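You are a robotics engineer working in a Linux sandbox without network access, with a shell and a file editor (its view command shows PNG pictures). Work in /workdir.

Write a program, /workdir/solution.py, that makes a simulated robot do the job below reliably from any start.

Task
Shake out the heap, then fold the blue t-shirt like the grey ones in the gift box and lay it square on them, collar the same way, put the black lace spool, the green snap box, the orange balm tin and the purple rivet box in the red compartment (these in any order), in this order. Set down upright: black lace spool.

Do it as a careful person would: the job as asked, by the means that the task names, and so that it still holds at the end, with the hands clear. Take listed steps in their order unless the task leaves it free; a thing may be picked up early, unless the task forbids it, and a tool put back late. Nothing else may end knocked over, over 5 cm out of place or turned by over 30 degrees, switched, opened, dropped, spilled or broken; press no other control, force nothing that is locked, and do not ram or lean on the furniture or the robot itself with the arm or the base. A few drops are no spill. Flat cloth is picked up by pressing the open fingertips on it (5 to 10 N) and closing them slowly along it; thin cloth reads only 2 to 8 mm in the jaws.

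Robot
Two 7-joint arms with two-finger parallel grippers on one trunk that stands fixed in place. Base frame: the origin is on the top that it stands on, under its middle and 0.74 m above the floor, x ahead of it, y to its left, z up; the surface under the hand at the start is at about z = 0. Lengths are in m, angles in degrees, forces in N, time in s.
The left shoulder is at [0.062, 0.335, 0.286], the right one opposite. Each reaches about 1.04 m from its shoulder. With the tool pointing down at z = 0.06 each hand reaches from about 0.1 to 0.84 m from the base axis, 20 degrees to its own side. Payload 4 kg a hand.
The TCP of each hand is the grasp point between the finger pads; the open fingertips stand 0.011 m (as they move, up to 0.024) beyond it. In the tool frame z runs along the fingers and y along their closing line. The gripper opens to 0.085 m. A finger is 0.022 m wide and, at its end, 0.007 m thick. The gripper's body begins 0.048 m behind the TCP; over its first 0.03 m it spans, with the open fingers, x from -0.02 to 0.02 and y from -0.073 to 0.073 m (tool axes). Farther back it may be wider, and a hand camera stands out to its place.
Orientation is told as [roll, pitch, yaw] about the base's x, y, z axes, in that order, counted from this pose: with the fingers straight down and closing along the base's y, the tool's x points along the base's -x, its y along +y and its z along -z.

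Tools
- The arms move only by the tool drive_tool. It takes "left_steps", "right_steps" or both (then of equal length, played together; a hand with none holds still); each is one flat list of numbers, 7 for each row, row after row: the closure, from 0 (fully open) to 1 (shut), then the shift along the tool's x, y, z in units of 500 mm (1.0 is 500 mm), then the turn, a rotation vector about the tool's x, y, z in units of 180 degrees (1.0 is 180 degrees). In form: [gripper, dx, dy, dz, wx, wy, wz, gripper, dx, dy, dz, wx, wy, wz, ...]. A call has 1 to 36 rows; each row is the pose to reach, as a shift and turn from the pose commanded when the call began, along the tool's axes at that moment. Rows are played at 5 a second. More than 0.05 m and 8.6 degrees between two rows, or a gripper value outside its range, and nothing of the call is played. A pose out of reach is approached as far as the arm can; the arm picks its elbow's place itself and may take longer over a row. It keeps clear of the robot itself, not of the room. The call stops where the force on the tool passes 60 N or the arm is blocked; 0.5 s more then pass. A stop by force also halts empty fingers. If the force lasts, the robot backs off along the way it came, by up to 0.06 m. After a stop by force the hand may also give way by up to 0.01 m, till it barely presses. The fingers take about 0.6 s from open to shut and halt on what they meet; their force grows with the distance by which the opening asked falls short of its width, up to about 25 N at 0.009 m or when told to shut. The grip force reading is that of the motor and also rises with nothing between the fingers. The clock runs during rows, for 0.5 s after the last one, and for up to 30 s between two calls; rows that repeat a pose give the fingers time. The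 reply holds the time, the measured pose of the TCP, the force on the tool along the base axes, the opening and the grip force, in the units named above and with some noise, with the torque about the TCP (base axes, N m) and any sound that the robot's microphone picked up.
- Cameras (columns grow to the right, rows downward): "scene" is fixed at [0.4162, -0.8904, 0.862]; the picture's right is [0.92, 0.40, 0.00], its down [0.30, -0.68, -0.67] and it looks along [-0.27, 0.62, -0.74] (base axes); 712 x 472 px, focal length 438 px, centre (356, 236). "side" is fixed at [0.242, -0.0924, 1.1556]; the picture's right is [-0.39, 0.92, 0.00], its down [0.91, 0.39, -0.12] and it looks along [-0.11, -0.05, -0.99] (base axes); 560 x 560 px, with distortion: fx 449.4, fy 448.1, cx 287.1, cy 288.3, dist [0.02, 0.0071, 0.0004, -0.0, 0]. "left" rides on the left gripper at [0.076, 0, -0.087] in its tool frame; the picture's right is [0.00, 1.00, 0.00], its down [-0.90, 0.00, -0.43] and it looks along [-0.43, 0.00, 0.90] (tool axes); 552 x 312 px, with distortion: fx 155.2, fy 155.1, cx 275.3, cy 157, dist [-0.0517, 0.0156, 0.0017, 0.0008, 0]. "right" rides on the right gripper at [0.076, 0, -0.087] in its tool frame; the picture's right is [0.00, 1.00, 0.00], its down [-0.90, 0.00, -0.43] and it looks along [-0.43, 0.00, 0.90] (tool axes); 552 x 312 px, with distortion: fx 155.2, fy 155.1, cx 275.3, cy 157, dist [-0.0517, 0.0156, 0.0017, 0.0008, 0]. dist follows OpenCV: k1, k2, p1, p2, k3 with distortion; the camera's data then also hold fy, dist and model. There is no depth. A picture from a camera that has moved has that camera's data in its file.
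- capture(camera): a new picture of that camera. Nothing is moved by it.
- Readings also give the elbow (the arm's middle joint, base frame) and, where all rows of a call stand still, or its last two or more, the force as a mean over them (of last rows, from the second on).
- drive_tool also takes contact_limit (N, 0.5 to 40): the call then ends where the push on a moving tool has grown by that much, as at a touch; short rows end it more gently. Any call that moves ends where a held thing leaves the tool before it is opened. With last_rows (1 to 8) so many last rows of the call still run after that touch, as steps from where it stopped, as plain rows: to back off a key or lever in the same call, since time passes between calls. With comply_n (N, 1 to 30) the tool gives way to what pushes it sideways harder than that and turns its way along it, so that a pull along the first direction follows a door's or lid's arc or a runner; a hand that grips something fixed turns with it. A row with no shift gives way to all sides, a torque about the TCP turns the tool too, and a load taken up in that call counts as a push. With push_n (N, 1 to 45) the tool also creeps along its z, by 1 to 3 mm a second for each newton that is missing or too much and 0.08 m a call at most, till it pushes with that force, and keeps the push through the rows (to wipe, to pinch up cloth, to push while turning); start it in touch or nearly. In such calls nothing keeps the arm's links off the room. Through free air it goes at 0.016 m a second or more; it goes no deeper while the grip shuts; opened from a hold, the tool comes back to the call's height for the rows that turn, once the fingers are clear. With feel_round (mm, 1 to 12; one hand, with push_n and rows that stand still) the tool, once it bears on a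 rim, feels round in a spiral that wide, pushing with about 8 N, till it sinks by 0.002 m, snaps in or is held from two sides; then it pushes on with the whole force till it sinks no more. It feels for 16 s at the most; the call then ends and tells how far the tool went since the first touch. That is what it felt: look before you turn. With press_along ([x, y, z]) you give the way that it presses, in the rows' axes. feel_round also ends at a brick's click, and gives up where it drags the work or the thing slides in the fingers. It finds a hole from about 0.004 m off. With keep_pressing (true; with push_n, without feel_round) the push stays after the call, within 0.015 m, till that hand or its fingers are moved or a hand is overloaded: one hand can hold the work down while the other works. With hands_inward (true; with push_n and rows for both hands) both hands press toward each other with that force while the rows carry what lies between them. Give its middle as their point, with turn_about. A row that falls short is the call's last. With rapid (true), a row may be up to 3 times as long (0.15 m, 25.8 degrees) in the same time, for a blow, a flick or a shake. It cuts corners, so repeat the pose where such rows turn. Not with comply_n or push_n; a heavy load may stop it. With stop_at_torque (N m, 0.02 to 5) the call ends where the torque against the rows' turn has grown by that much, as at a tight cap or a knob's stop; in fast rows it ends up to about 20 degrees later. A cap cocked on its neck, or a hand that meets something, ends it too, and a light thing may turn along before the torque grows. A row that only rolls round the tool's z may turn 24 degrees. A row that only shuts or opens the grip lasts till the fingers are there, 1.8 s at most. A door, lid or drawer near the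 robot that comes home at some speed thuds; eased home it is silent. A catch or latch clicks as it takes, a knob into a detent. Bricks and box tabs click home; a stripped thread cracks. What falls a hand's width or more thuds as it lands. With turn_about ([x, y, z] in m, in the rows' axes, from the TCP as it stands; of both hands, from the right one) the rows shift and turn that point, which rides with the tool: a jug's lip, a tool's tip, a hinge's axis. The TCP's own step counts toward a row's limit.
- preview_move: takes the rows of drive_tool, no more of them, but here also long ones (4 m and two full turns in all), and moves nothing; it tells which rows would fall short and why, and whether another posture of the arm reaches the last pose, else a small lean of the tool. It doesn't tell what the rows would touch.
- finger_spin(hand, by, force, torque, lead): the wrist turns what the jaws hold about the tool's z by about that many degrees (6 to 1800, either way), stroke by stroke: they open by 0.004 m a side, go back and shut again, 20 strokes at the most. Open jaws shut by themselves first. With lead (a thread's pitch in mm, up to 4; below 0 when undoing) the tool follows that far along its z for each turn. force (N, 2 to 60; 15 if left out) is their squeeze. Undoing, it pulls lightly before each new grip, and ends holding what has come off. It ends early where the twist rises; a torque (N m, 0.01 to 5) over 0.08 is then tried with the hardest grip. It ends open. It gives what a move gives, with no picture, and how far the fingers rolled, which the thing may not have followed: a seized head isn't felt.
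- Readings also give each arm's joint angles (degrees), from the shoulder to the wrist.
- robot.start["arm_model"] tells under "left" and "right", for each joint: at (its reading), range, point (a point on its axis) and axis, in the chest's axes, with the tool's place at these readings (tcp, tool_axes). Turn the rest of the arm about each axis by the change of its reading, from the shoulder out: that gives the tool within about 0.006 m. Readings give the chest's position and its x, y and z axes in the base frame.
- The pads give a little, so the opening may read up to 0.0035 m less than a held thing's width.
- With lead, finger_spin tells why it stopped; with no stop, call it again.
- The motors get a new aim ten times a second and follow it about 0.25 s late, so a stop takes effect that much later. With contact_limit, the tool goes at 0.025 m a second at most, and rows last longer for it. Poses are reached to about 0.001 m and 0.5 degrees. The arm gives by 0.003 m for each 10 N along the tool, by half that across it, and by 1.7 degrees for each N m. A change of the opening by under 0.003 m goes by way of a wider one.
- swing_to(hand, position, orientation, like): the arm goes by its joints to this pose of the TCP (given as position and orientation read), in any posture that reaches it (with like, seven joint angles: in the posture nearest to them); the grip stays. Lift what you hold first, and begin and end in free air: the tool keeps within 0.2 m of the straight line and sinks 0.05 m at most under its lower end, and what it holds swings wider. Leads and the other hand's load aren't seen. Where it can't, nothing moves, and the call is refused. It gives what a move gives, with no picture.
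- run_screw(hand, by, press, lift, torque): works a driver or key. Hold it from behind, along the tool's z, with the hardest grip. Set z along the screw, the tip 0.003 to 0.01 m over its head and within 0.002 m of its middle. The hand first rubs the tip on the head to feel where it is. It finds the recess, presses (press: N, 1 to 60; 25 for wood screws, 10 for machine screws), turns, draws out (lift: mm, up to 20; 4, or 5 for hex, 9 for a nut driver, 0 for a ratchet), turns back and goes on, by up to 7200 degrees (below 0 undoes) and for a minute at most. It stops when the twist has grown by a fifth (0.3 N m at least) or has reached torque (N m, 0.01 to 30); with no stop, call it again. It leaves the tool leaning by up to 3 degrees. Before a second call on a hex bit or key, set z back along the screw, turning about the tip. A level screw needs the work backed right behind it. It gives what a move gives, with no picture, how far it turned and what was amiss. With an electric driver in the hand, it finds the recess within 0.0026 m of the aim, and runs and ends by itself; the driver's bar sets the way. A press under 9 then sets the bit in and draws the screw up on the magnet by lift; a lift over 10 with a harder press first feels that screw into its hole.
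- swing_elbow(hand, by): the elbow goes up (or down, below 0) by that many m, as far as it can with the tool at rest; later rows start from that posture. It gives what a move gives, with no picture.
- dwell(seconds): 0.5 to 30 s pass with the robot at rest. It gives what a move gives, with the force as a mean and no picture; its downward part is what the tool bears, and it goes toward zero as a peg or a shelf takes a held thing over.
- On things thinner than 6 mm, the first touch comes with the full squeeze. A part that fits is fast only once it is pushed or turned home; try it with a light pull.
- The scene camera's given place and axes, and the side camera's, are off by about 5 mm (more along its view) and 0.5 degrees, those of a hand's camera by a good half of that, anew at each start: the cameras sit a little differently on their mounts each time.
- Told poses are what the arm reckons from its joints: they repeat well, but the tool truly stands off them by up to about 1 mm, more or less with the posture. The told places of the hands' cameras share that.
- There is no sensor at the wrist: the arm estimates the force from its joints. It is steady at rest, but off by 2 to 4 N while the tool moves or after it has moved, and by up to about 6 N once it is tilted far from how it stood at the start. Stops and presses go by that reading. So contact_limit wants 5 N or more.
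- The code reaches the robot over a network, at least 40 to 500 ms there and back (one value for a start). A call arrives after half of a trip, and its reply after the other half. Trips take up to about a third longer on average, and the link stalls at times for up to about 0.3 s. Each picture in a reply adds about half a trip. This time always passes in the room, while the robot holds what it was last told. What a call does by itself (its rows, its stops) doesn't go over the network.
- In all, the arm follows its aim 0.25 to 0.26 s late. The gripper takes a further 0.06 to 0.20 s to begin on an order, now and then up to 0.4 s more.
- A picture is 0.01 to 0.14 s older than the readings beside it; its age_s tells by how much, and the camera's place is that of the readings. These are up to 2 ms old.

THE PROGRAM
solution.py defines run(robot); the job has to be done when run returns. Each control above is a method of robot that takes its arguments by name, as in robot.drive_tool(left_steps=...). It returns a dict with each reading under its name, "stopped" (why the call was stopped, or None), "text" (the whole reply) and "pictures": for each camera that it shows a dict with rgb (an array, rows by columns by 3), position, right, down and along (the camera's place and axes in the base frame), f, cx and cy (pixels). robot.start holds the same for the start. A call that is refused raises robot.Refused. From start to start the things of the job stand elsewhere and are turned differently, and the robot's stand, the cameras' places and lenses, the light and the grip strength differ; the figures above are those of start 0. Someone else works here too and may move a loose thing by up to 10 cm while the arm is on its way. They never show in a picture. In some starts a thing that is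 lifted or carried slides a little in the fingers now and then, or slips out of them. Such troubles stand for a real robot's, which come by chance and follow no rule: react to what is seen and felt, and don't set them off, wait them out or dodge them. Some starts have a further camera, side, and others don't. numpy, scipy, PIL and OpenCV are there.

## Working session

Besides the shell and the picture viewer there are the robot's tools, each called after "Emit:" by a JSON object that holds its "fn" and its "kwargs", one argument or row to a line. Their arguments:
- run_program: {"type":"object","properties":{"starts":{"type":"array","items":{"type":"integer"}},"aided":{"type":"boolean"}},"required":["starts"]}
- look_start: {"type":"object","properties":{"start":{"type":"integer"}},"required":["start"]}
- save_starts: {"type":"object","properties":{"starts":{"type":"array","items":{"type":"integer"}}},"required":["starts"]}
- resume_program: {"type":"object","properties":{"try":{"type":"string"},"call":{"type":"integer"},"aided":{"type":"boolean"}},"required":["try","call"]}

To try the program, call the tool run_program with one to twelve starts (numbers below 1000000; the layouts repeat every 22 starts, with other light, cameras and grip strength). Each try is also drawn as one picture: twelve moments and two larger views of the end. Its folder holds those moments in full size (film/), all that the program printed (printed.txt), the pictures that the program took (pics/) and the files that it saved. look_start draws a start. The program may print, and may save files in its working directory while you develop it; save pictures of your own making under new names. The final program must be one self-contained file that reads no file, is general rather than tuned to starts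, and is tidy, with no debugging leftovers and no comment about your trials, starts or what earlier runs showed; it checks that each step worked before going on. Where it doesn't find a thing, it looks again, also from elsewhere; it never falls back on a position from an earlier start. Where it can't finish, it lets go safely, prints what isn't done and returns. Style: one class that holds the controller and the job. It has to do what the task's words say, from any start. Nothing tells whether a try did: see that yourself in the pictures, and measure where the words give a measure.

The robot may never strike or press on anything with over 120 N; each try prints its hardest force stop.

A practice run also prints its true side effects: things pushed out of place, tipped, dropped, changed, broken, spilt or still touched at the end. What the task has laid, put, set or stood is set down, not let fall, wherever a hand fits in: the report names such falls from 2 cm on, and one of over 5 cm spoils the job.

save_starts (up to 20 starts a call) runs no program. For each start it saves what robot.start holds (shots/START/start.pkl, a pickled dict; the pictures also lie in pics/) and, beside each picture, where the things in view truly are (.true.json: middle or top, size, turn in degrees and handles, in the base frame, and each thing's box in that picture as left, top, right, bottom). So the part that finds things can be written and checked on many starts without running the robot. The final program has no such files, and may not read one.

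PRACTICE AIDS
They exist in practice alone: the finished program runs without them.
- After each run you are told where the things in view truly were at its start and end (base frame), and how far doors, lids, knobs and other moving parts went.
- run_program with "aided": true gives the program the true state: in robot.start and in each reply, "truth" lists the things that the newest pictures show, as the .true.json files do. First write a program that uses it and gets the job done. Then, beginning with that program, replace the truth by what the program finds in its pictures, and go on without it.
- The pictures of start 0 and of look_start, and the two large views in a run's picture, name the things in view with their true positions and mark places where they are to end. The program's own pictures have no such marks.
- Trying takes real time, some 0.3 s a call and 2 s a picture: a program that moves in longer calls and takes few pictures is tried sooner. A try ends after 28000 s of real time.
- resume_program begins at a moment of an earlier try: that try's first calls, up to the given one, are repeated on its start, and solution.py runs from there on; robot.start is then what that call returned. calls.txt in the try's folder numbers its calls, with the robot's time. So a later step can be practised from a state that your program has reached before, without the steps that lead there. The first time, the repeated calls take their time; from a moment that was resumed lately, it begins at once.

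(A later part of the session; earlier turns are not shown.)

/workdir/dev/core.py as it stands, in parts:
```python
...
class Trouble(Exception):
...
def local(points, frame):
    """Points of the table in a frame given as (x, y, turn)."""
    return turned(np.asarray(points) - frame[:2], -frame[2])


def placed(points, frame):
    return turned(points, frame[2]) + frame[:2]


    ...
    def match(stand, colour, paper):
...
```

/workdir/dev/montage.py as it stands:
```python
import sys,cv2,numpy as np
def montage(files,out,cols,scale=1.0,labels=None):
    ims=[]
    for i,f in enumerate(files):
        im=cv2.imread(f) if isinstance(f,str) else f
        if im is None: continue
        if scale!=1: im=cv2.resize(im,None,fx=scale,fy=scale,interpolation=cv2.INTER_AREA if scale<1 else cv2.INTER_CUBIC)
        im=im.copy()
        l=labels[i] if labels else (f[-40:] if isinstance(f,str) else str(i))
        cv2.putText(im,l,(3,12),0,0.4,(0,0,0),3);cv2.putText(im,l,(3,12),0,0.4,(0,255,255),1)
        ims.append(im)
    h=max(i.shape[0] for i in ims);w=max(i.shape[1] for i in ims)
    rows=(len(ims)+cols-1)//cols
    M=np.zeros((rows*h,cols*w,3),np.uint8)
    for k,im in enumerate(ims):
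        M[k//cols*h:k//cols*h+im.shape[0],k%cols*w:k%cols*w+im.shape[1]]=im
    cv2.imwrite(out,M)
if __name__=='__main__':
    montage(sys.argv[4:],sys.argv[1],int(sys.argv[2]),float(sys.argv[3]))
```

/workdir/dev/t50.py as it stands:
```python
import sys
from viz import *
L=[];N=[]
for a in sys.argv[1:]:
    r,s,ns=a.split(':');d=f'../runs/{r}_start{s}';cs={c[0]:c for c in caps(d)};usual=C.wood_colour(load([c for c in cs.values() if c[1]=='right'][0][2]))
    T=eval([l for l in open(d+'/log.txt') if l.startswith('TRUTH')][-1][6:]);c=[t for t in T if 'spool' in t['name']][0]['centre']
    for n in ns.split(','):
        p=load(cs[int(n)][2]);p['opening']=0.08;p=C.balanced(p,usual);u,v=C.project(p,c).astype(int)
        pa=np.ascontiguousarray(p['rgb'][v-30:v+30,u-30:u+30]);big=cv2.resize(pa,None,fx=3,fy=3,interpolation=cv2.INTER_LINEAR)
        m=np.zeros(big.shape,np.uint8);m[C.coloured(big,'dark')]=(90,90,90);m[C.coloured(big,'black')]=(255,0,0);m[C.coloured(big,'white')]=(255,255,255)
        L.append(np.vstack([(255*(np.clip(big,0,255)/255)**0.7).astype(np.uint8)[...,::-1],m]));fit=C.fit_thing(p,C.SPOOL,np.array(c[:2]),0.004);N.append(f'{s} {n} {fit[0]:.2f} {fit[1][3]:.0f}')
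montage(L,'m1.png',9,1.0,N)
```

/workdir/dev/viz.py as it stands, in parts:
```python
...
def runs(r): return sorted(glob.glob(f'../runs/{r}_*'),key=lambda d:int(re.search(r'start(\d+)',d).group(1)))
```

Emit:
{"fn": "run_program", "kwargs": {
  "starts": [36,39,49,64,66,74,75,76,77],
  "aided": true
}}

```text
start 36: the program ran to its end; ended at 232 s after 139 calls; force stops 0; side effects: none; picture: runs/014_start36/film.png
truly, at the start (base frame, m): blue t-shirt middle [0.148, -0.167, 0.03], its own corners (two of the hem, then the upper outer ends) [[0.127, -0.244, 0.002], [0.177, -0.178, 0.005], [0.234, -0.179, 0.001], [0.059, -0.221, 0.001]], the middle of its top edge [0.173, -0.069, 0.009], 18% lying open; black lace spool middle [0.055, 0.185, 0.029], turned -90.0 degrees; red compartment top [0.271, -0.599, 0.004], turned -103.0 degrees; green snap box middle [0.127, 0.185, 0.022], turned -90.0 degrees; orange balm tin middle [0.199, 0.185, 0.021], turned -90.0 degrees; purple rivet box middle [0.271, 0.185, 0.022], turned -90.0 degrees
truly, at the end (base frame, m): blue t-shirt middle [0.148, -0.167, 0.03], its own corners (two of the hem, then the upper outer ends) [[0.127, -0.244, 0.002], [0.177, -0.178, 0.005], [0.234, -0.179, 0.001], [0.059, -0.221, 0.001]], the middle of its top edge [0.173, -0.069, 0.009], 18% lying open; black lace spool middle [0.297, -0.512, 0.029], turned -103.0 degrees; red compartment top [0.276, -0.599, 0.004], turned -103.0 degrees; green snap box middle [0.283, -0.567, 0.022], turned -103.0 degrees; orange balm tin middle [0.272, -0.626, 0.021], turned -103.0 degrees; purple rivet box middle [0.262, -0.678, 0.022], turned -103.0 degrees; folded grey t-shirt middle [0.098, -0.557, 0.035],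 turned -103.0 degrees; folded grey t-shirt middle [0.1, -0.564, 0.014], turned -103.0 degrees; cream gift box middle [0.135, -0.566, 0.015], turned -103.0 degrees

start 39: the program ran to its end; ended at 299 s after 177 calls; force stops 0; side effects: none; picture: runs/014_start39/film.png
truly, at the start (base frame, m): blue t-shirt middle [0.154, -0.163, 0.03], its own corners (two of the hem, then the upper outer ends) [[0.209, -0.221, 0.002], [0.178, -0.145, 0.005], [0.209, -0.096, 0.001], [0.155, -0.268, 0.001]], the middle of its top edge [0.083, -0.091, 0.009], 18% lying open; black lace spool middle [0.055, 0.185, 0.029], turned -90.0 degrees; red compartment top [0.324, -0.594, 0.004], turned -101.0 degrees; green snap box middle [0.127, 0.185, 0.022], turned -90.0 degrees; orange balm tin middle [0.199, 0.185, 0.021], turned -90.0 degrees; purple rivet box middle [0.271, 0.185, 0.022], turned -90.0 degrees; gift tray middle [0.163, 0.185, 0.007], turned -90.0 degrees; cream gift box middle [0.182, -0.566, 0.015], turned -101.0 degrees
truly, at the end (base frame, m): blue t-shirt middle [0.154, -0.163, 0.03], its own corners (two of the hem, then the upper outer ends) [[0.209, -0.221, 0.002], [0.178, -0.145, 0.005], [0.209, -0.096, 0.001], [0.155, -0.268, 0.001]], the middle of its top edge [0.083, -0.091, 0.009], 18% lying open; black lace spool middle [0.336, -0.506, 0.029], turned -100.0 degrees; red compartment top [0.321, -0.59, 0.004], turned -100.0 degrees; green snap box middle [0.324, -0.56, 0.022], turned -99.0 degrees; orange balm tin middle [0.315, -0.619, 0.021], turned -100.0 degrees; purple rivet box middle [0.308, -0.674, 0.022], turned -100.0 degrees; folded grey t-shirt middle [0.14, -0.555, 0.035], turned -100.0 degrees;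 folded grey t-shirt middle [0.142, -0.563, 0.014], turned -101.0 degrees; cream gift box middle [0.178, -0.564, 0.015], turned -100.0 degrees

start 49: the program ran to its end; ended at 282 s after 150 calls; force stops 0; side effects: none; picture: runs/014_start49/film.png
truly, at the start (base frame, m): blue t-shirt middle [0.154, -0.157, 0.03], its own corners (two of the hem, then the upper outer ends) [[0.234, -0.151, 0.002], [0.155, -0.127, 0.005], [0.137, -0.073, 0.001], [0.236, -0.223, 0.001]], the middle of its top edge [0.053, -0.167, 0.009], 17% lying open; black lace spool middle [0.055, 0.185, 0.029], turned -90.0 degrees; red compartment top [0.294, -0.592, 0.004], turned -95.0 degrees; green snap box middle [0.127, 0.185, 0.022], turned -90.0 degrees; orange balm tin middle [0.199, 0.185, 0.021], turned -90.0 degrees; purple rivet box middle [0.271, 0.185, 0.022], turned -90.0 degrees; gift tray middle [0.163, 0.185, 0.007], turned -90.0 degrees
truly, at the end (base frame, m): blue t-shirt middle [0.154, -0.157, 0.03], its own corners (two of the hem, then the upper outer ends) [[0.234, -0.151, 0.002], [0.155, -0.127, 0.005], [0.137, -0.073, 0.001], [0.236, -0.223, 0.001]], the middle of its top edge [0.053, -0.167, 0.009], 17% lying open; black lace spool middle [0.294, -0.508, 0.029], turned -91.0 degrees; red compartment top [0.292, -0.592, 0.004], turned -94.0 degrees; green snap box middle [0.29, -0.564, 0.022], turned -94.0 degrees; orange balm tin middle [0.287, -0.624, 0.021], turned -95.0 degrees; purple rivet box middle [0.286, -0.679, 0.022], turned -94.0 degrees; folded grey t-shirt middle [0.109, -0.577, 0.035], turned -94.0 degrees; folded grey t-shirt middle [0.11, -0.58, 0.014], turned -95.0 degrees; cream gift box middle [0.147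, -0.581, 0.015], turned -94.0 degrees

start 64: the program ran to its end; ended at 419 s after 246 calls; force stops 0; side effects: none; picture: runs/014_start64/film.png
truly, at the start (base frame, m): blue t-shirt middle [0.143, -0.164, 0.03], its own corners (two of the hem, then the upper outer ends) [[0.067, -0.192, 0.002], [0.15, -0.194, 0.005], [0.183, -0.241, 0.001], [0.046, -0.124, 0.001]], the middle of its top edge [0.237, -0.127, 0.009], 18% lying open; black lace spool middle [0.055, 0.185, 0.029], turned -90.0 degrees; red compartment top [0.311, -0.604, 0.004], turned -104.0 degrees; green snap box middle [0.127, 0.185, 0.022], turned -90.0 degrees; orange balm tin middle [0.199, 0.185, 0.021], turned -90.0 degrees; purple rivet box middle [0.271, 0.185, 0.022], turned -90.0 degrees
truly, at the end (base frame, m): blue t-shirt middle [0.143, -0.164, 0.03], its own corners (two of the hem, then the upper outer ends) [[0.067, -0.192, 0.002], [0.15, -0.194, 0.005], [0.183, -0.241, 0.001], [0.046, -0.124, 0.001]], the middle of its top edge [0.237, -0.127, 0.009], 18% lying open; black lace spool middle [0.337, -0.519, 0.029], turned -122.0 degrees; red compartment top [0.313, -0.603, 0.004], turned -104.0 degrees; green snap box middle [0.318, -0.575, 0.022], turned -104.0 degrees; orange balm tin middle [0.308, -0.629, 0.021], turned -103.0 degrees; purple rivet box middle [0.296, -0.684, 0.022], turned -104.0 degrees; folded grey t-shirt middle [0.134, -0.558, 0.035], turned -103.0 degrees; folded grey t-shirt middle [0.136, -0.565, 0.014], turned -104.0 degrees; cream gift box middle [0.172, -0.568, 0.015], turned -104.0 degrees
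A step failed: the black lace spool could not be put in the compartment
A step failed: the black lace spool could not be put in the compartment

start 66: the program ran to its end; ended at 459 s after 235 calls; force stops 0; side effects: none; picture: runs/014_start66/film.png
truly, at the start (base frame, m): blue t-shirt middle [0.143, -0.164, 0.03], its own corners (two of the hem, then the upper outer ends) [[0.069, -0.196, 0.002], [0.152, -0.194, 0.005], [0.186, -0.239, 0.001], [0.045, -0.128, 0.001]], the middle of its top edge [0.235, -0.123, 0.009], 18% lying open; black lace spool middle [0.055, 0.185, 0.029], turned -90.0 degrees; red compartment top [0.273, -0.533, 0.004], turned -76.0 degrees; green snap box middle [0.127, 0.185, 0.022], turned -90.0 degrees; orange balm tin middle [0.199, 0.185, 0.021], turned -90.0 degrees; purple rivet box middle [0.271, 0.185, 0.022], turned -90.0 degrees; gift tray middle [0.163, 0.185, 0.007], turned -90.0 degrees
truly, at the end (base frame, m): blue t-shirt middle [0.143, -0.164, 0.03], its own corners (two of the hem, then the upper outer ends) [[0.069, -0.196, 0.002], [0.152, -0.194, 0.005], [0.186, -0.239, 0.001], [0.045, -0.128, 0.001]], the middle of its top edge [0.235, -0.123, 0.009], 18% lying open; black lace spool middle [0.259, -0.447, 0.029], turned -113.0 degrees; red compartment top [0.275, -0.533, 0.004], turned -76.0 degrees; green snap box middle [0.268, -0.504, 0.022], turned -76.0 degrees; orange balm tin middle [0.284, -0.559, 0.021], turned -12.0 degrees; purple rivet box middle [0.307, -0.615, 0.022], turned -75.0 degrees; folded grey t-shirt middle [0.098, -0.577, 0.035], turned -75.0 degrees; folded grey t-shirt middle [0.101, -0.571, 0.014], turned -76.0 degrees; cream gift box middle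 [0.135, -0.569, 0.015], turned -76.0 degrees

start 74: the program ran to its end; ended at 215 s after 122 calls; force stops 0; side effects: none; picture: runs/014_start74/film.png
truly, at the start (base frame, m): blue t-shirt middle [0.15, -0.154, 0.03], its own corners (two of the hem, then the upper outer ends) [[0.198, -0.089, 0.002], [0.127, -0.133, 0.005], [0.075, -0.111, 0.001], [0.253, -0.135, 0.001]], the middle of its top edge [0.091, -0.236, 0.009], 18% lying open; black lace spool middle [0.055, 0.185, 0.029], turned -90.0 degrees; red compartment top [0.283, -0.575, 0.004], turned -96.0 degrees; green snap box middle [0.127, 0.185, 0.022], turned -90.0 degrees; orange balm tin middle [0.199, 0.185, 0.021], turned -90.0 degrees; purple rivet box middle [0.271, 0.185, 0.022], turned -90.0 degrees; gift tray middle [0.163, 0.185, 0.007], turned -90.0 degrees; cream gift box middle [0.139, -0.56, 0.015], turned -96.0 degrees; folded grey t-shirt middle [0.101, -0.555, 0.035], turned -96.0 degrees
truly, at the end (base frame, m): blue t-shirt middle [0.15, -0.154, 0.03], its own corners (two of the hem, then the upper outer ends) [[0.198, -0.089, 0.002], [0.127, -0.133, 0.005], [0.075, -0.111, 0.001], [0.253, -0.135, 0.001]], the middle of its top edge [0.091, -0.236, 0.009], 18% lying open; black lace spool middle [0.291, -0.49, 0.029], turned -97.0 degrees; red compartment top [0.283, -0.575, 0.004], turned -96.0 degrees; green snap box middle [0.289, -0.546, 0.022], turned -96.0 degrees; orange balm tin middle [0.282, -0.602, 0.021], turned -96.0 degrees; purple rivet box middle [0.28, -0.661, 0.022], turned -95.0 degrees; folded grey t-shirt middle [0.101, -0.555, 0.035], turned -96.0 degrees; folded grey t-shirt middle [0.102, -0.559, 0.014], turned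 -96.0 degrees; cream gift box middle [0.139, -0.56, 0.015], turned -96.0 degrees

start 75: the program ran to its end; ended at 254 s after 124 calls; force stops 0; side effects: none; picture: runs/014_start75/film.png
truly, at the start (base frame, m): blue t-shirt middle [0.142, -0.157, 0.03], its own corners (two of the hem, then the upper outer ends) [[0.089, -0.097, 0.002], [0.117, -0.175, 0.005], [0.085, -0.222, 0.001], [0.145, -0.052, 0.001]], the middle of its top edge [0.211, -0.231, 0.009], 18% lying open; black lace spool middle [0.055, 0.185, 0.029], turned -90.0 degrees; red compartment top [0.31, -0.542, 0.004], turned -78.0 degrees; green snap box middle [0.127, 0.185, 0.022], turned -90.0 degrees; orange balm tin middle [0.199, 0.185, 0.021], turned -90.0 degrees; purple rivet box middle [0.271, 0.185, 0.022], turned -90.0 degrees; gift tray middle [0.163, 0.185, 0.007], turned -90.0 degrees
truly, at the end (base frame, m): blue t-shirt middle [0.142, -0.157, 0.03], its own corners (two of the hem, then the upper outer ends) [[0.089, -0.097, 0.002], [0.117, -0.175, 0.005], [0.085, -0.222, 0.001], [0.145, -0.052, 0.001]], the middle of its top edge [0.211, -0.231, 0.009], 18% lying open; black lace spool middle [0.292, -0.452, 0.029], turned -79.0 degrees; red compartment top [0.311, -0.539, 0.004], turned -78.0 degrees; green snap box middle [0.306, -0.512, 0.022], turned -80.0 degrees; orange balm tin middle [0.317, -0.565, 0.021], turned -78.0 degrees; purple rivet box middle [0.327, -0.618, 0.022], turned -78.0 degrees; folded grey t-shirt middle [0.131, -0.576, 0.035], turned -78.0 degrees; folded grey t-shirt middle [0.135, -0.569, 0.014], turned -79.0 degrees; cream gift box middle [0.169, -0.569, 0.015], turned -78.0 degrees

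start 76: the program ran to its end; ended at 219 s after 122 calls; force stops 0; side effects: none; picture: runs/014_start76/film.png
truly, at the start (base frame, m): blue t-shirt middle [0.152, -0.155, 0.03], its own corners (two of the hem, then the upper outer ends) [[0.221, -0.113, 0.002], [0.139, -0.127, 0.005], [0.098, -0.087, 0.001], [0.255, -0.176, 0.001]], the middle of its top edge [0.067, -0.209, 0.009], 18% lying open; black lace spool middle [0.055, 0.185, 0.029], turned -90.0 degrees; red compartment top [0.312, -0.549, 0.004], turned -76.0 degrees; green snap box middle [0.127, 0.185, 0.022], turned -90.0 degrees; orange balm tin middle [0.199, 0.185, 0.021], turned -90.0 degrees; purple rivet box middle [0.271, 0.185, 0.022], turned -90.0 degrees; gift tray middle [0.163, 0.185, 0.007], turned -90.0 degrees; cream gift box middle [0.171, -0.584, 0.015], turned -76.0 degrees; folded grey t-shirt middle [0.134, -0.593, 0.035], turned -75.0 degrees
truly, at the end (base frame, m): blue t-shirt middle [0.152, -0.155, 0.03], its own corners (two of the hem, then the upper outer ends) [[0.221, -0.113, 0.002], [0.139, -0.127, 0.005], [0.098, -0.087, 0.001], [0.255, -0.176, 0.001]], the middle of its top edge [0.067, -0.209, 0.009], 18% lying open; black lace spool middle [0.29, -0.467, 0.029], turned -75.0 degrees; red compartment top [0.312, -0.549, 0.004], turned -76.0 degrees; green snap box middle [0.307, -0.523, 0.022], turned -75.0 degrees; orange balm tin middle [0.322, -0.574, 0.021], turned -75.0 degrees; purple rivet box middle [0.332, -0.631, 0.022], turned -76.0 degrees; folded grey t-shirt middle [0.134, -0.593, 0.035], turned -75.0 degrees; folded grey t-shirt middle [0.138, -0.586, 0.014], turned -76.0 degrees; cream gift box middle [0.171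, -0.584, 0.015], turned -76.0 degrees

start 77: the program ran to its end; ended at 349 s after 168 calls; force stops 0; side effects: none; picture: runs/014_start77/film.png
truly, at the start (base frame, m): blue t-shirt middle [0.143, -0.156, 0.03], its own corners (two of the hem, then the upper outer ends) [[0.101, -0.087, 0.002], [0.115, -0.169, 0.005], [0.075, -0.209, 0.001], [0.165, -0.053, 0.001]], the middle of its top edge [0.197, -0.241, 0.009], 17% lying open; black lace spool middle [0.055, 0.185, 0.029], turned -90.0 degrees; red compartment top [0.27, -0.574, 0.004], turned -89.0 degrees; green snap box middle [0.127, 0.185, 0.022], turned -90.0 degrees; orange balm tin middle [0.199, 0.185, 0.021], turned -90.0 degrees; purple rivet box middle [0.271, 0.185, 0.022], turned -90.0 degrees
truly, at the end (base frame, m): blue t-shirt middle [0.143, -0.156, 0.03], its own corners (two of the hem, then the upper outer ends) [[0.101, -0.087, 0.002], [0.115, -0.169, 0.005], [0.075, -0.209, 0.001], [0.165, -0.053, 0.001]], the middle of its top edge [0.197, -0.241, 0.009], 17% lying open; black lace spool middle [0.278, -0.482, 0.029], turned 101.0 degrees; red compartment top [0.274, -0.573, 0.004], turned -88.0 degrees; green snap box middle [0.273, -0.54, 0.022], turned -88.0 degrees; orange balm tin middle [0.279, -0.597, 0.021], turned -88.0 degrees; purple rivet box middle [0.283, -0.654, 0.022], turned -88.0 degrees; folded grey t-shirt middle [0.091, -0.578, 0.035], turned -88.0 degrees; folded grey t-shirt middle [0.095, -0.576, 0.014], turned -89.0 degrees; cream gift box middle [0.129, -0.578, 0.015], turned -88.0 degrees
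```

```bash
cd /workdir/dev; cat > it.py <<'E'
import sys
from viz import *
for d in runs(sys.argv[1]):
    if len(sys.argv)>2 and d.split('start')[1] not in sys.argv[2].split(','): continue
    o=[];n=0
    for l in open(d+'/log.txt'):
        m=re.match(r'#(\d+)',l)
        if m: n=int(m.group(1))
        m=re.match(r'SPOT (\w)\w+ \w+ \w+ (.*)',l)
        if m:
            s=eval(m.group(2));t=m.group(1)+(f'?{n}' if s is None else ('T' if abs(s[1]-0.185)<0.03 else 'C' if s[1]<-0.42 and s[0]<0.37 else f'({s[0]:.2f},{s[1]:.2f})')+('' if not s[3] else f'/{s[3]:.0f}@{n}'))
            o.append(t)
        if l.startswith('item width'): o.append('G' if 0.028<float(l.split()[-1])<0.053 else 'miss')
        if l.startswith(('VARIANT','PUSH','TROUBLE','ERROR','REFUSED')): o.append(l[:9].strip())
        if 'leant' in l: o.append('LEANT')
        if l.startswith('TRUTH'): o.append(str([t.get('tilt') for t in eval(l[6:]) or [] if t['name'] in C.THINGS]))
    print(d.split('start')[1],' '.join(o))
E
python3 it.py 014
```

```text
36 VARIANT 2 gT bT oT pT pT G pC oT oT G oC gT gT G gC bT bT G bC pC oC gC bC PUSH pC oC gC bC pC oC gC b?131 b?133 bC [0, 0, 0, 0]
39 VARIANT 2 oT gT bT pT pT G p(0.45,-0.41) p(0.45,-0.41) miss p(0.50,-0.38) p(0.50,-0.38) G p(0.45,-0.67) p(0.45,-0.67) G pC oT oT G oC gT gT G gC bT bT G bC pC oC gC bC PUSH pC oC gC bC pC oC gC b?158 bC bC G b?169 b?171 bC [0, 0, 0, 0]
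49 VARIANT 2 bT oT gT pT pT G pC oT oT G oC gT gT G gC bT bT miss bT bT G bC pC oC gC bC PUSH pC oC gC bC pC oC gC b?142 b?144 bC [0, 0, 0, 0]
64 VARIANT 1 gT bT oT pT pT G pC oT oT G oC gT gT G gC bT bT bT G bC/90@83 b?85 bC/90@87 b?89 bC bC/90@93 b?95 b?97 bC/90@99 b?101 bC/90@103 b?105 b?107 bC/90@109 b?111 bC/90@113 b?115 bC/90@117 TROUBLE t pC oC gC bC/90@127 b?129 bC/90@131 b?133 bC/90@135 b?137 bC/90@139 b?141 bC/90@143 b?145 bC/90@147 b?149 bC bC/90@153 b?155 bC/90@157 b?159 bC TROUBLE t PUSH pC oC gC b?183 bC/90@185 b?187 bC/90@189 bC/90@191 G b(0.45,-0.20)/90@203 b(0.45,-0.20)/90@205 b(0.45,-0.20)/90@207 G bC pC oC gC b?238 b?240 bC [0, 0, 0, 0]
66 VARIANT 0 pT oT gT bT bT G G G bC/180@49 bC/180@51 G b(0.46,-0.20)/180@63 b(0.45,-0.21)/180@65 b(0.45,-0.21)/180@67 G b(0.46,-0.20)/90@79 b(0.45,-0.20)/90@81 b(0.45,-0.20)/90@83 G bC pT pT pT G p(0.43,0.07) p(0.43,0.07) G pC oT oT G o(0.40,-0.55) o(0.40,-0.55) G oC gT gT G gC bC pC oC gC bC PUSH pC oC/90@204 gC bC pC oC gC b?227 b?229 bC [0, 0, 0, 0]
74 VARIANT 1 oT bT gT pT pT G pC oT oT G oC gT gT G gC bT bT G bC pC oC gC bC PUSH ERROR Tra [0, 0, 0, 0]
75 VARIANT 1 gT bT oT pT pT G pC oT oT G oC gT gT G gC bT bT G bC pC oC gC bC PUSH ERROR Tra [0, 0, 0, 0]
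76 VARIANT 2 gT bT oT pT pT G pC oT oT G oC gT gT G gC bT bT G bC pC oC gC bC PUSH ERROR Tra [0, 0, 0, 0]
77 VARIANT 0 pT oT gT bT bT G G G bC pT pT G pC oT oT G oC gT gT G gC bC pC oC gC bC PUSH pC oC gC bC pC oC gC b?160 b?162 bC [0, 0, 0, 0]
```

```bash
cd /workdir/dev; for s in 74 75 76 36; do echo $s; sed -n '/^PUSH/,$p' ../runs/014_start$s/log.txt | grep -v cap | sed -E 's/ t=[0-9./]+ //; s/q\[[^]]*\]//; s/stopped in row//; s/\(right hand\): the force on the tool//' | cut -c1-120 | sed -n '3,5p'; done; cat > t51.py <<'E'
import sys
from viz import *
num=lambda s:[float(x) for x in re.findall(r'-?\d+\.\d+',s)]
for d in runs(sys.argv[1]):
    L=open(d+'/log.txt').read().split('\n');B=[num(l)[:5] for l in L if l.startswith('BOX')]
    T=eval([l for l in L if l.startswith('TRUTH')][-1][6:]);g=[t for t in T if 'gift box' in t['name']][0];fr=np.array([*g['centre'][:2],g['yaw']+90])
    b=np.array(B[-1]);w=C.placed([b[3]/2+0.002,0],b[:3])
    print(d[-2:],'size first/last',B[0][3],b[3],'wall err mm',round(1000*(C.local(w,fr)[0]-0.183)),'centre',(1000*C.local(b[:2],fr)).round(), [t.get('size') for t in T if 'compartment' in t['name']][:1] if d.endswith(('36','58')) else '')
E
python3 t51.py 014; python3 t51.py 013
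```

```text
74
BOX [0.283, -0.573, -6.116] [0.062, 0.242] [0.101, -0.553, -6.616] [0.235, 0.209]
#95 drive | r [0.316 -0.5764 0.0713] [-96 0 0] F[-1.7 0.5 1.4] w0.0184 g0.1  
#96 drive | r [0.3152 -0.5768 0.0641] [-96 0 0] F[0.4 1.4 2.6] w0.0184 g0.5  STOP  1  changed by as much as was asked; t
75
BOX [0.31, -0.534, 11.689] [0.064, 0.244] [0.131, -0.572, 11.689] [0.233, 0.207]
#97 drive | r [0.3439 -0.5278 0.0707] [-78 0 0] F[-1.7 1.2 0.1] w0.0184 g0.1  
#98 drive | r [0.344 -0.5274 0.0633] [-78 0 0] F[-0.9 2.0 0.5] w0.0184 g0.1  STOP  1  changed by as much as was asked; t
76
BOX [0.312, -0.548, 14.421] [0.063, 0.243] [0.134, -0.593, 14.421] [0.233, 0.207]
#95 drive | r [0.3455 -0.5397 0.0716] [-76 0 0] F[-1.4 -0.7 -2.2] w0.0179 g0.0  
#96 drive | r [0.3459 -0.5409 0.0633] [-76 0 0] F[-1.6 0.0 -1.1] w0.0179 g0.1  STOP  1  changed by as much as was asked;
36
BOX [0.281, -0.596, -13.627] [0.063, 0.243] [0.104, -0.552, -14.127] [0.233, 0.208]
#95 drive | r [0.3129 -0.6037 0.0715] [-104 0 0] F[-0.9 0.3 -2.5] w0.0181 g0.0  
#96 drive | r [0.313 -0.6037 0.0367] [-104 0 0] F[-0.4 0.2 -1.4] w0.0181 g0.1  
36 size first/last 0.064 0.062 wall err mm 4 centre [154.   5.] [[0.246, 0.068]]
39 size first/last 0.063 0.064 wall err mm -4 centre [145.   0.] 
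49 size first/last 0.064 0.063 wall err mm -3 centre [146.  -2.] 
64 size first/last 0.064 0.065 wall err mm 0 centre [149.   2.] 
66 size first/last 0.065 0.065 wall err mm 2 centre [151.   1.] 
74 size first/last 0.064 0.062 wall err mm -5 centre [145.   2.] 
75 size first/last 0.063 0.064 wall err mm -4 centre [145.   5.] 
76 size first/last 0.062 0.063 wall err mm -4 centre [146.   2.] 
77 size first/last 0.065 0.064 wall err mm 2 centre [151.   4.] 
58 size first/last 0.064 0.063 wall err mm -3 centre [146.  -1.] [[0.246, 0.068]]
59 size first/last 0.064 0.063 wall err mm -1 centre [148.   4.] 
60 size first/last 0.063 0.064 wall err mm -5 centre [144.  -0.] 
61 size first/last 0.063 0.064 wall err mm -7 centre [142.   1.] 
62 size first/last 0.068 0.067 wall err mm -1 centre [147.   1.] 
63 size first/last 0.064 0.064 wall err mm -3 centre [146.   5.] 
64 size first/last 0.064 0.065 wall err mm 1 centre [150.   1.] 
65 size first/last 0.066 0.066 wall err mm -3 centre [145.   1.] 
66 size first/last 0.065 0.065 wall err mm 3 centre [151.   1.] 
67 size first/last 0.062 0.062 wall err mm -3 centre [147.  -2.] 
72 size first/last 0.065 0.064 wall err mm 0 centre [149.   0.] 
73 size first/last 0.066 0.066 wall err mm -6 centre [142.  -0.] 
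```

```bash
cd /workdir/dev; python3 t50.py 014:36:121,131,133 014:39:158,169,171 014:49:142,144,146 014:64:83,85,87,89,91,95,97,238,240 014:66:227,229 014:77:160,162
```

```text
Traceback (most recent call last):
  File "/workdir/dev/t50.py", line 8, in <module>
    p=load(cs[int(n)][2]);p['opening']=0.08;p=C.balanced(p,usual);u,v=C.project(p,c).astype(int)
           ~~^^^^^^^^
KeyError: 121
```

View /workdir/dev/m1.png

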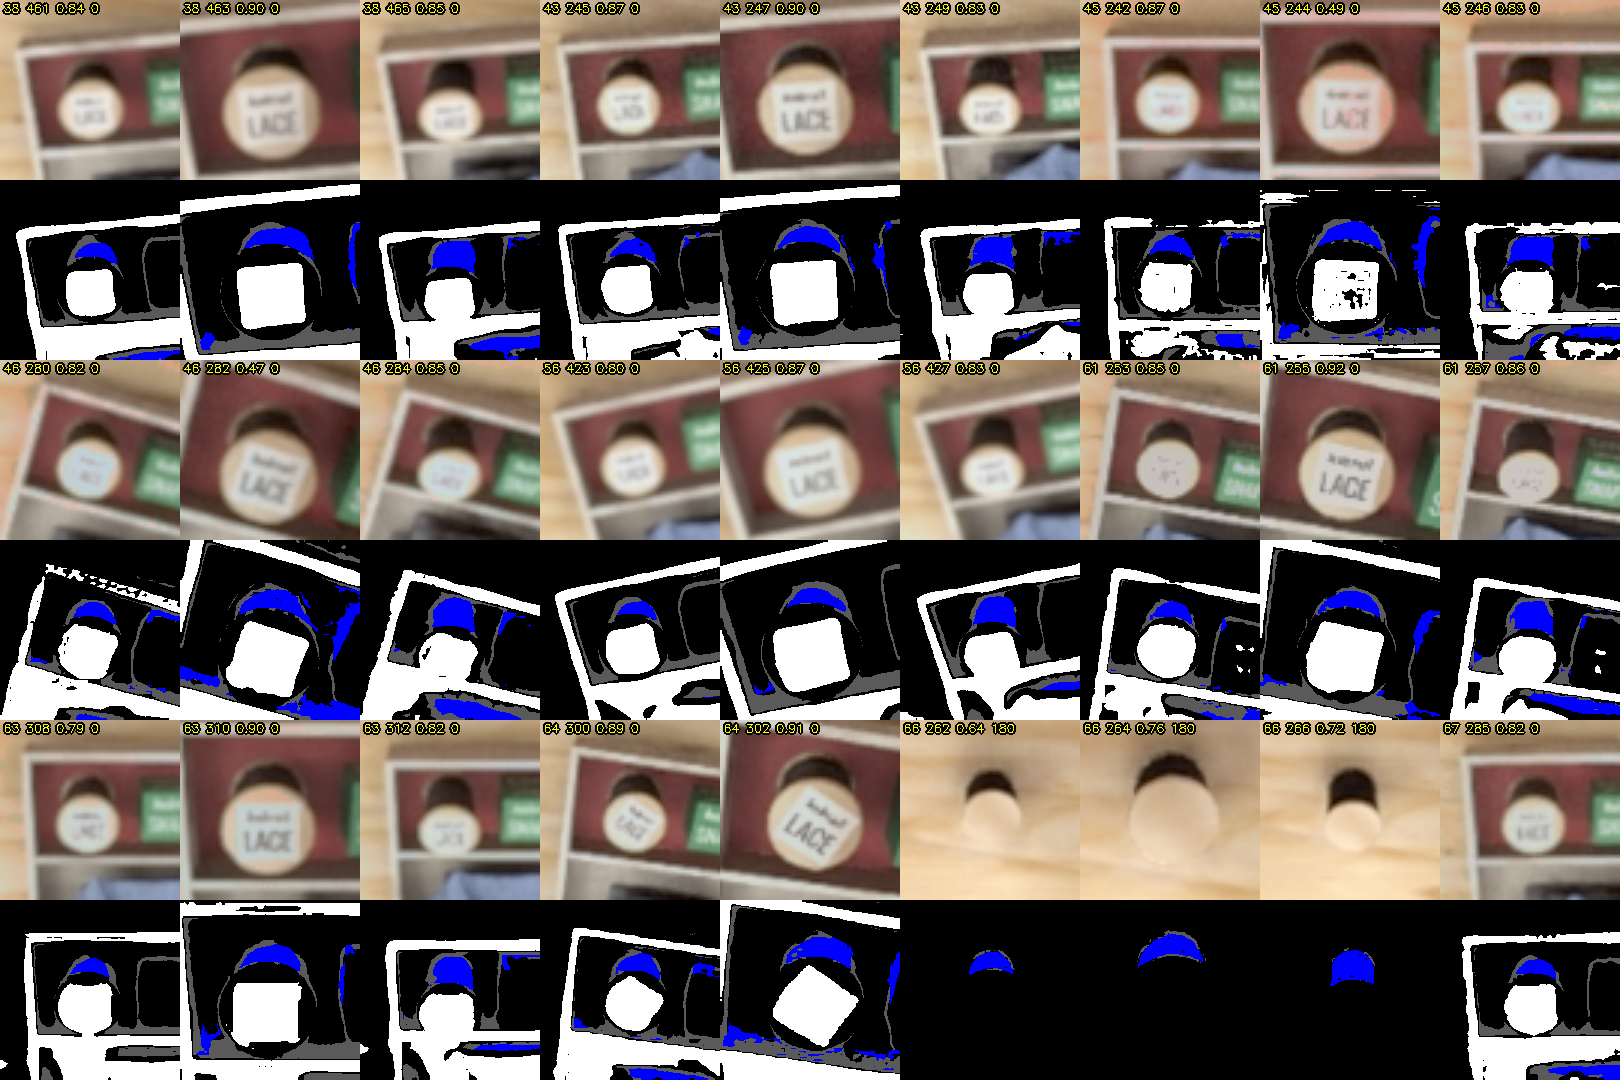

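```bash
cd /workdir/dev; grep -E 'SPOT black' ../runs/014_start64/log.txt | sed -n '5,10p;35,44p' | cut -c22-70 | tr '\n' ' '; sed -n '/^#72 /,/^#80 /p' ../runs/014_start64/log.txt | grep -v cap | sed -E 's/ t=[0-9./]+ //; s/q\[[^]]*\]//; s/stopped in row//; s/\(right hand\): the force on the tool//' | cut -c1-130; sed -e "s/c=\[t for t in T if 'spool' in t\['name'\]\]\[0\]\['centre'\]/c=[0.335,-0.52,0.02]/; s/30/45/g; s/'m1.png',9/'m1.png',6/" t50.py > t52.py; python3 t52.py 014:64:83,85,87,89,91,95
```

```text
 [0.346, -0.522, 343.961, 90.0]  None  [0.345, -0.522, -15.703, 90.0]  None  [0.29, -0.572, 12.377, 0.0]  [0.345, -0.524, 166.031, 90.0]  [0.293, -0.569, -358.745, 0.0]  [0.345, -0.522, -14.684, 90.0]  None  [0.346, -0.522, 345.006, 90.0]  None  [0.291, -0.57, -255.95, 0.0]  None  [0.303, -0.5, 172.312, 90.0]  None  [0.304, -0.499, -8.901, 90.0] #72 drive | r [0.1225 0.169 0.0381] [0 -10 0] F[0.4 0.6 1.4] w0.0753 g0.2  
#73 drive | r [0.1228 0.1692 0.0379] [0 -10 0] F[0.1 0.5 0.8] w0.0367 g27.4  
item width 0.037
#74 drive | r [0.3365 -0.5212 0.084] [-14 -10 2] F[-0.5 0.4 -0.6] w0.0371 g28.1  
#75 drive | r [0.337 -0.5215 0.0684] [-14 -10 2] F[-2.0 0.4 0.4] w0.0371 g27.6  
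#76 drive | r [0.3355 -0.5211 0.0625] [-14 -10 2] F[-0.3 -1.4 -0.2] w0.0371 g27.8  STOP  1  changed by as much as was asked; the c
#77 drive | r [0.3381 -0.5212 0.0469] [-14 -10 3] F[-0.3 -0.2 0.3] w0.0343 g26.9  STOP  1  changed by as much as was asked; the co
#78 drive | r [0.3382 -0.5213 0.0469] [-14 -10 3] F[-0.5 -0.2 0.8] w0.0437 g0.0  
#79 drive | r [0.3374 -0.5217 0.1378] [-14 -10 3] F[1.6 -0.5 0.3] w0.0437 g0.0  
#80 drive | r [0.1975 -0.6024 0.3518] [0 0 0] F[1.1 -0.2 0.1] w0.085 g0.0  
```

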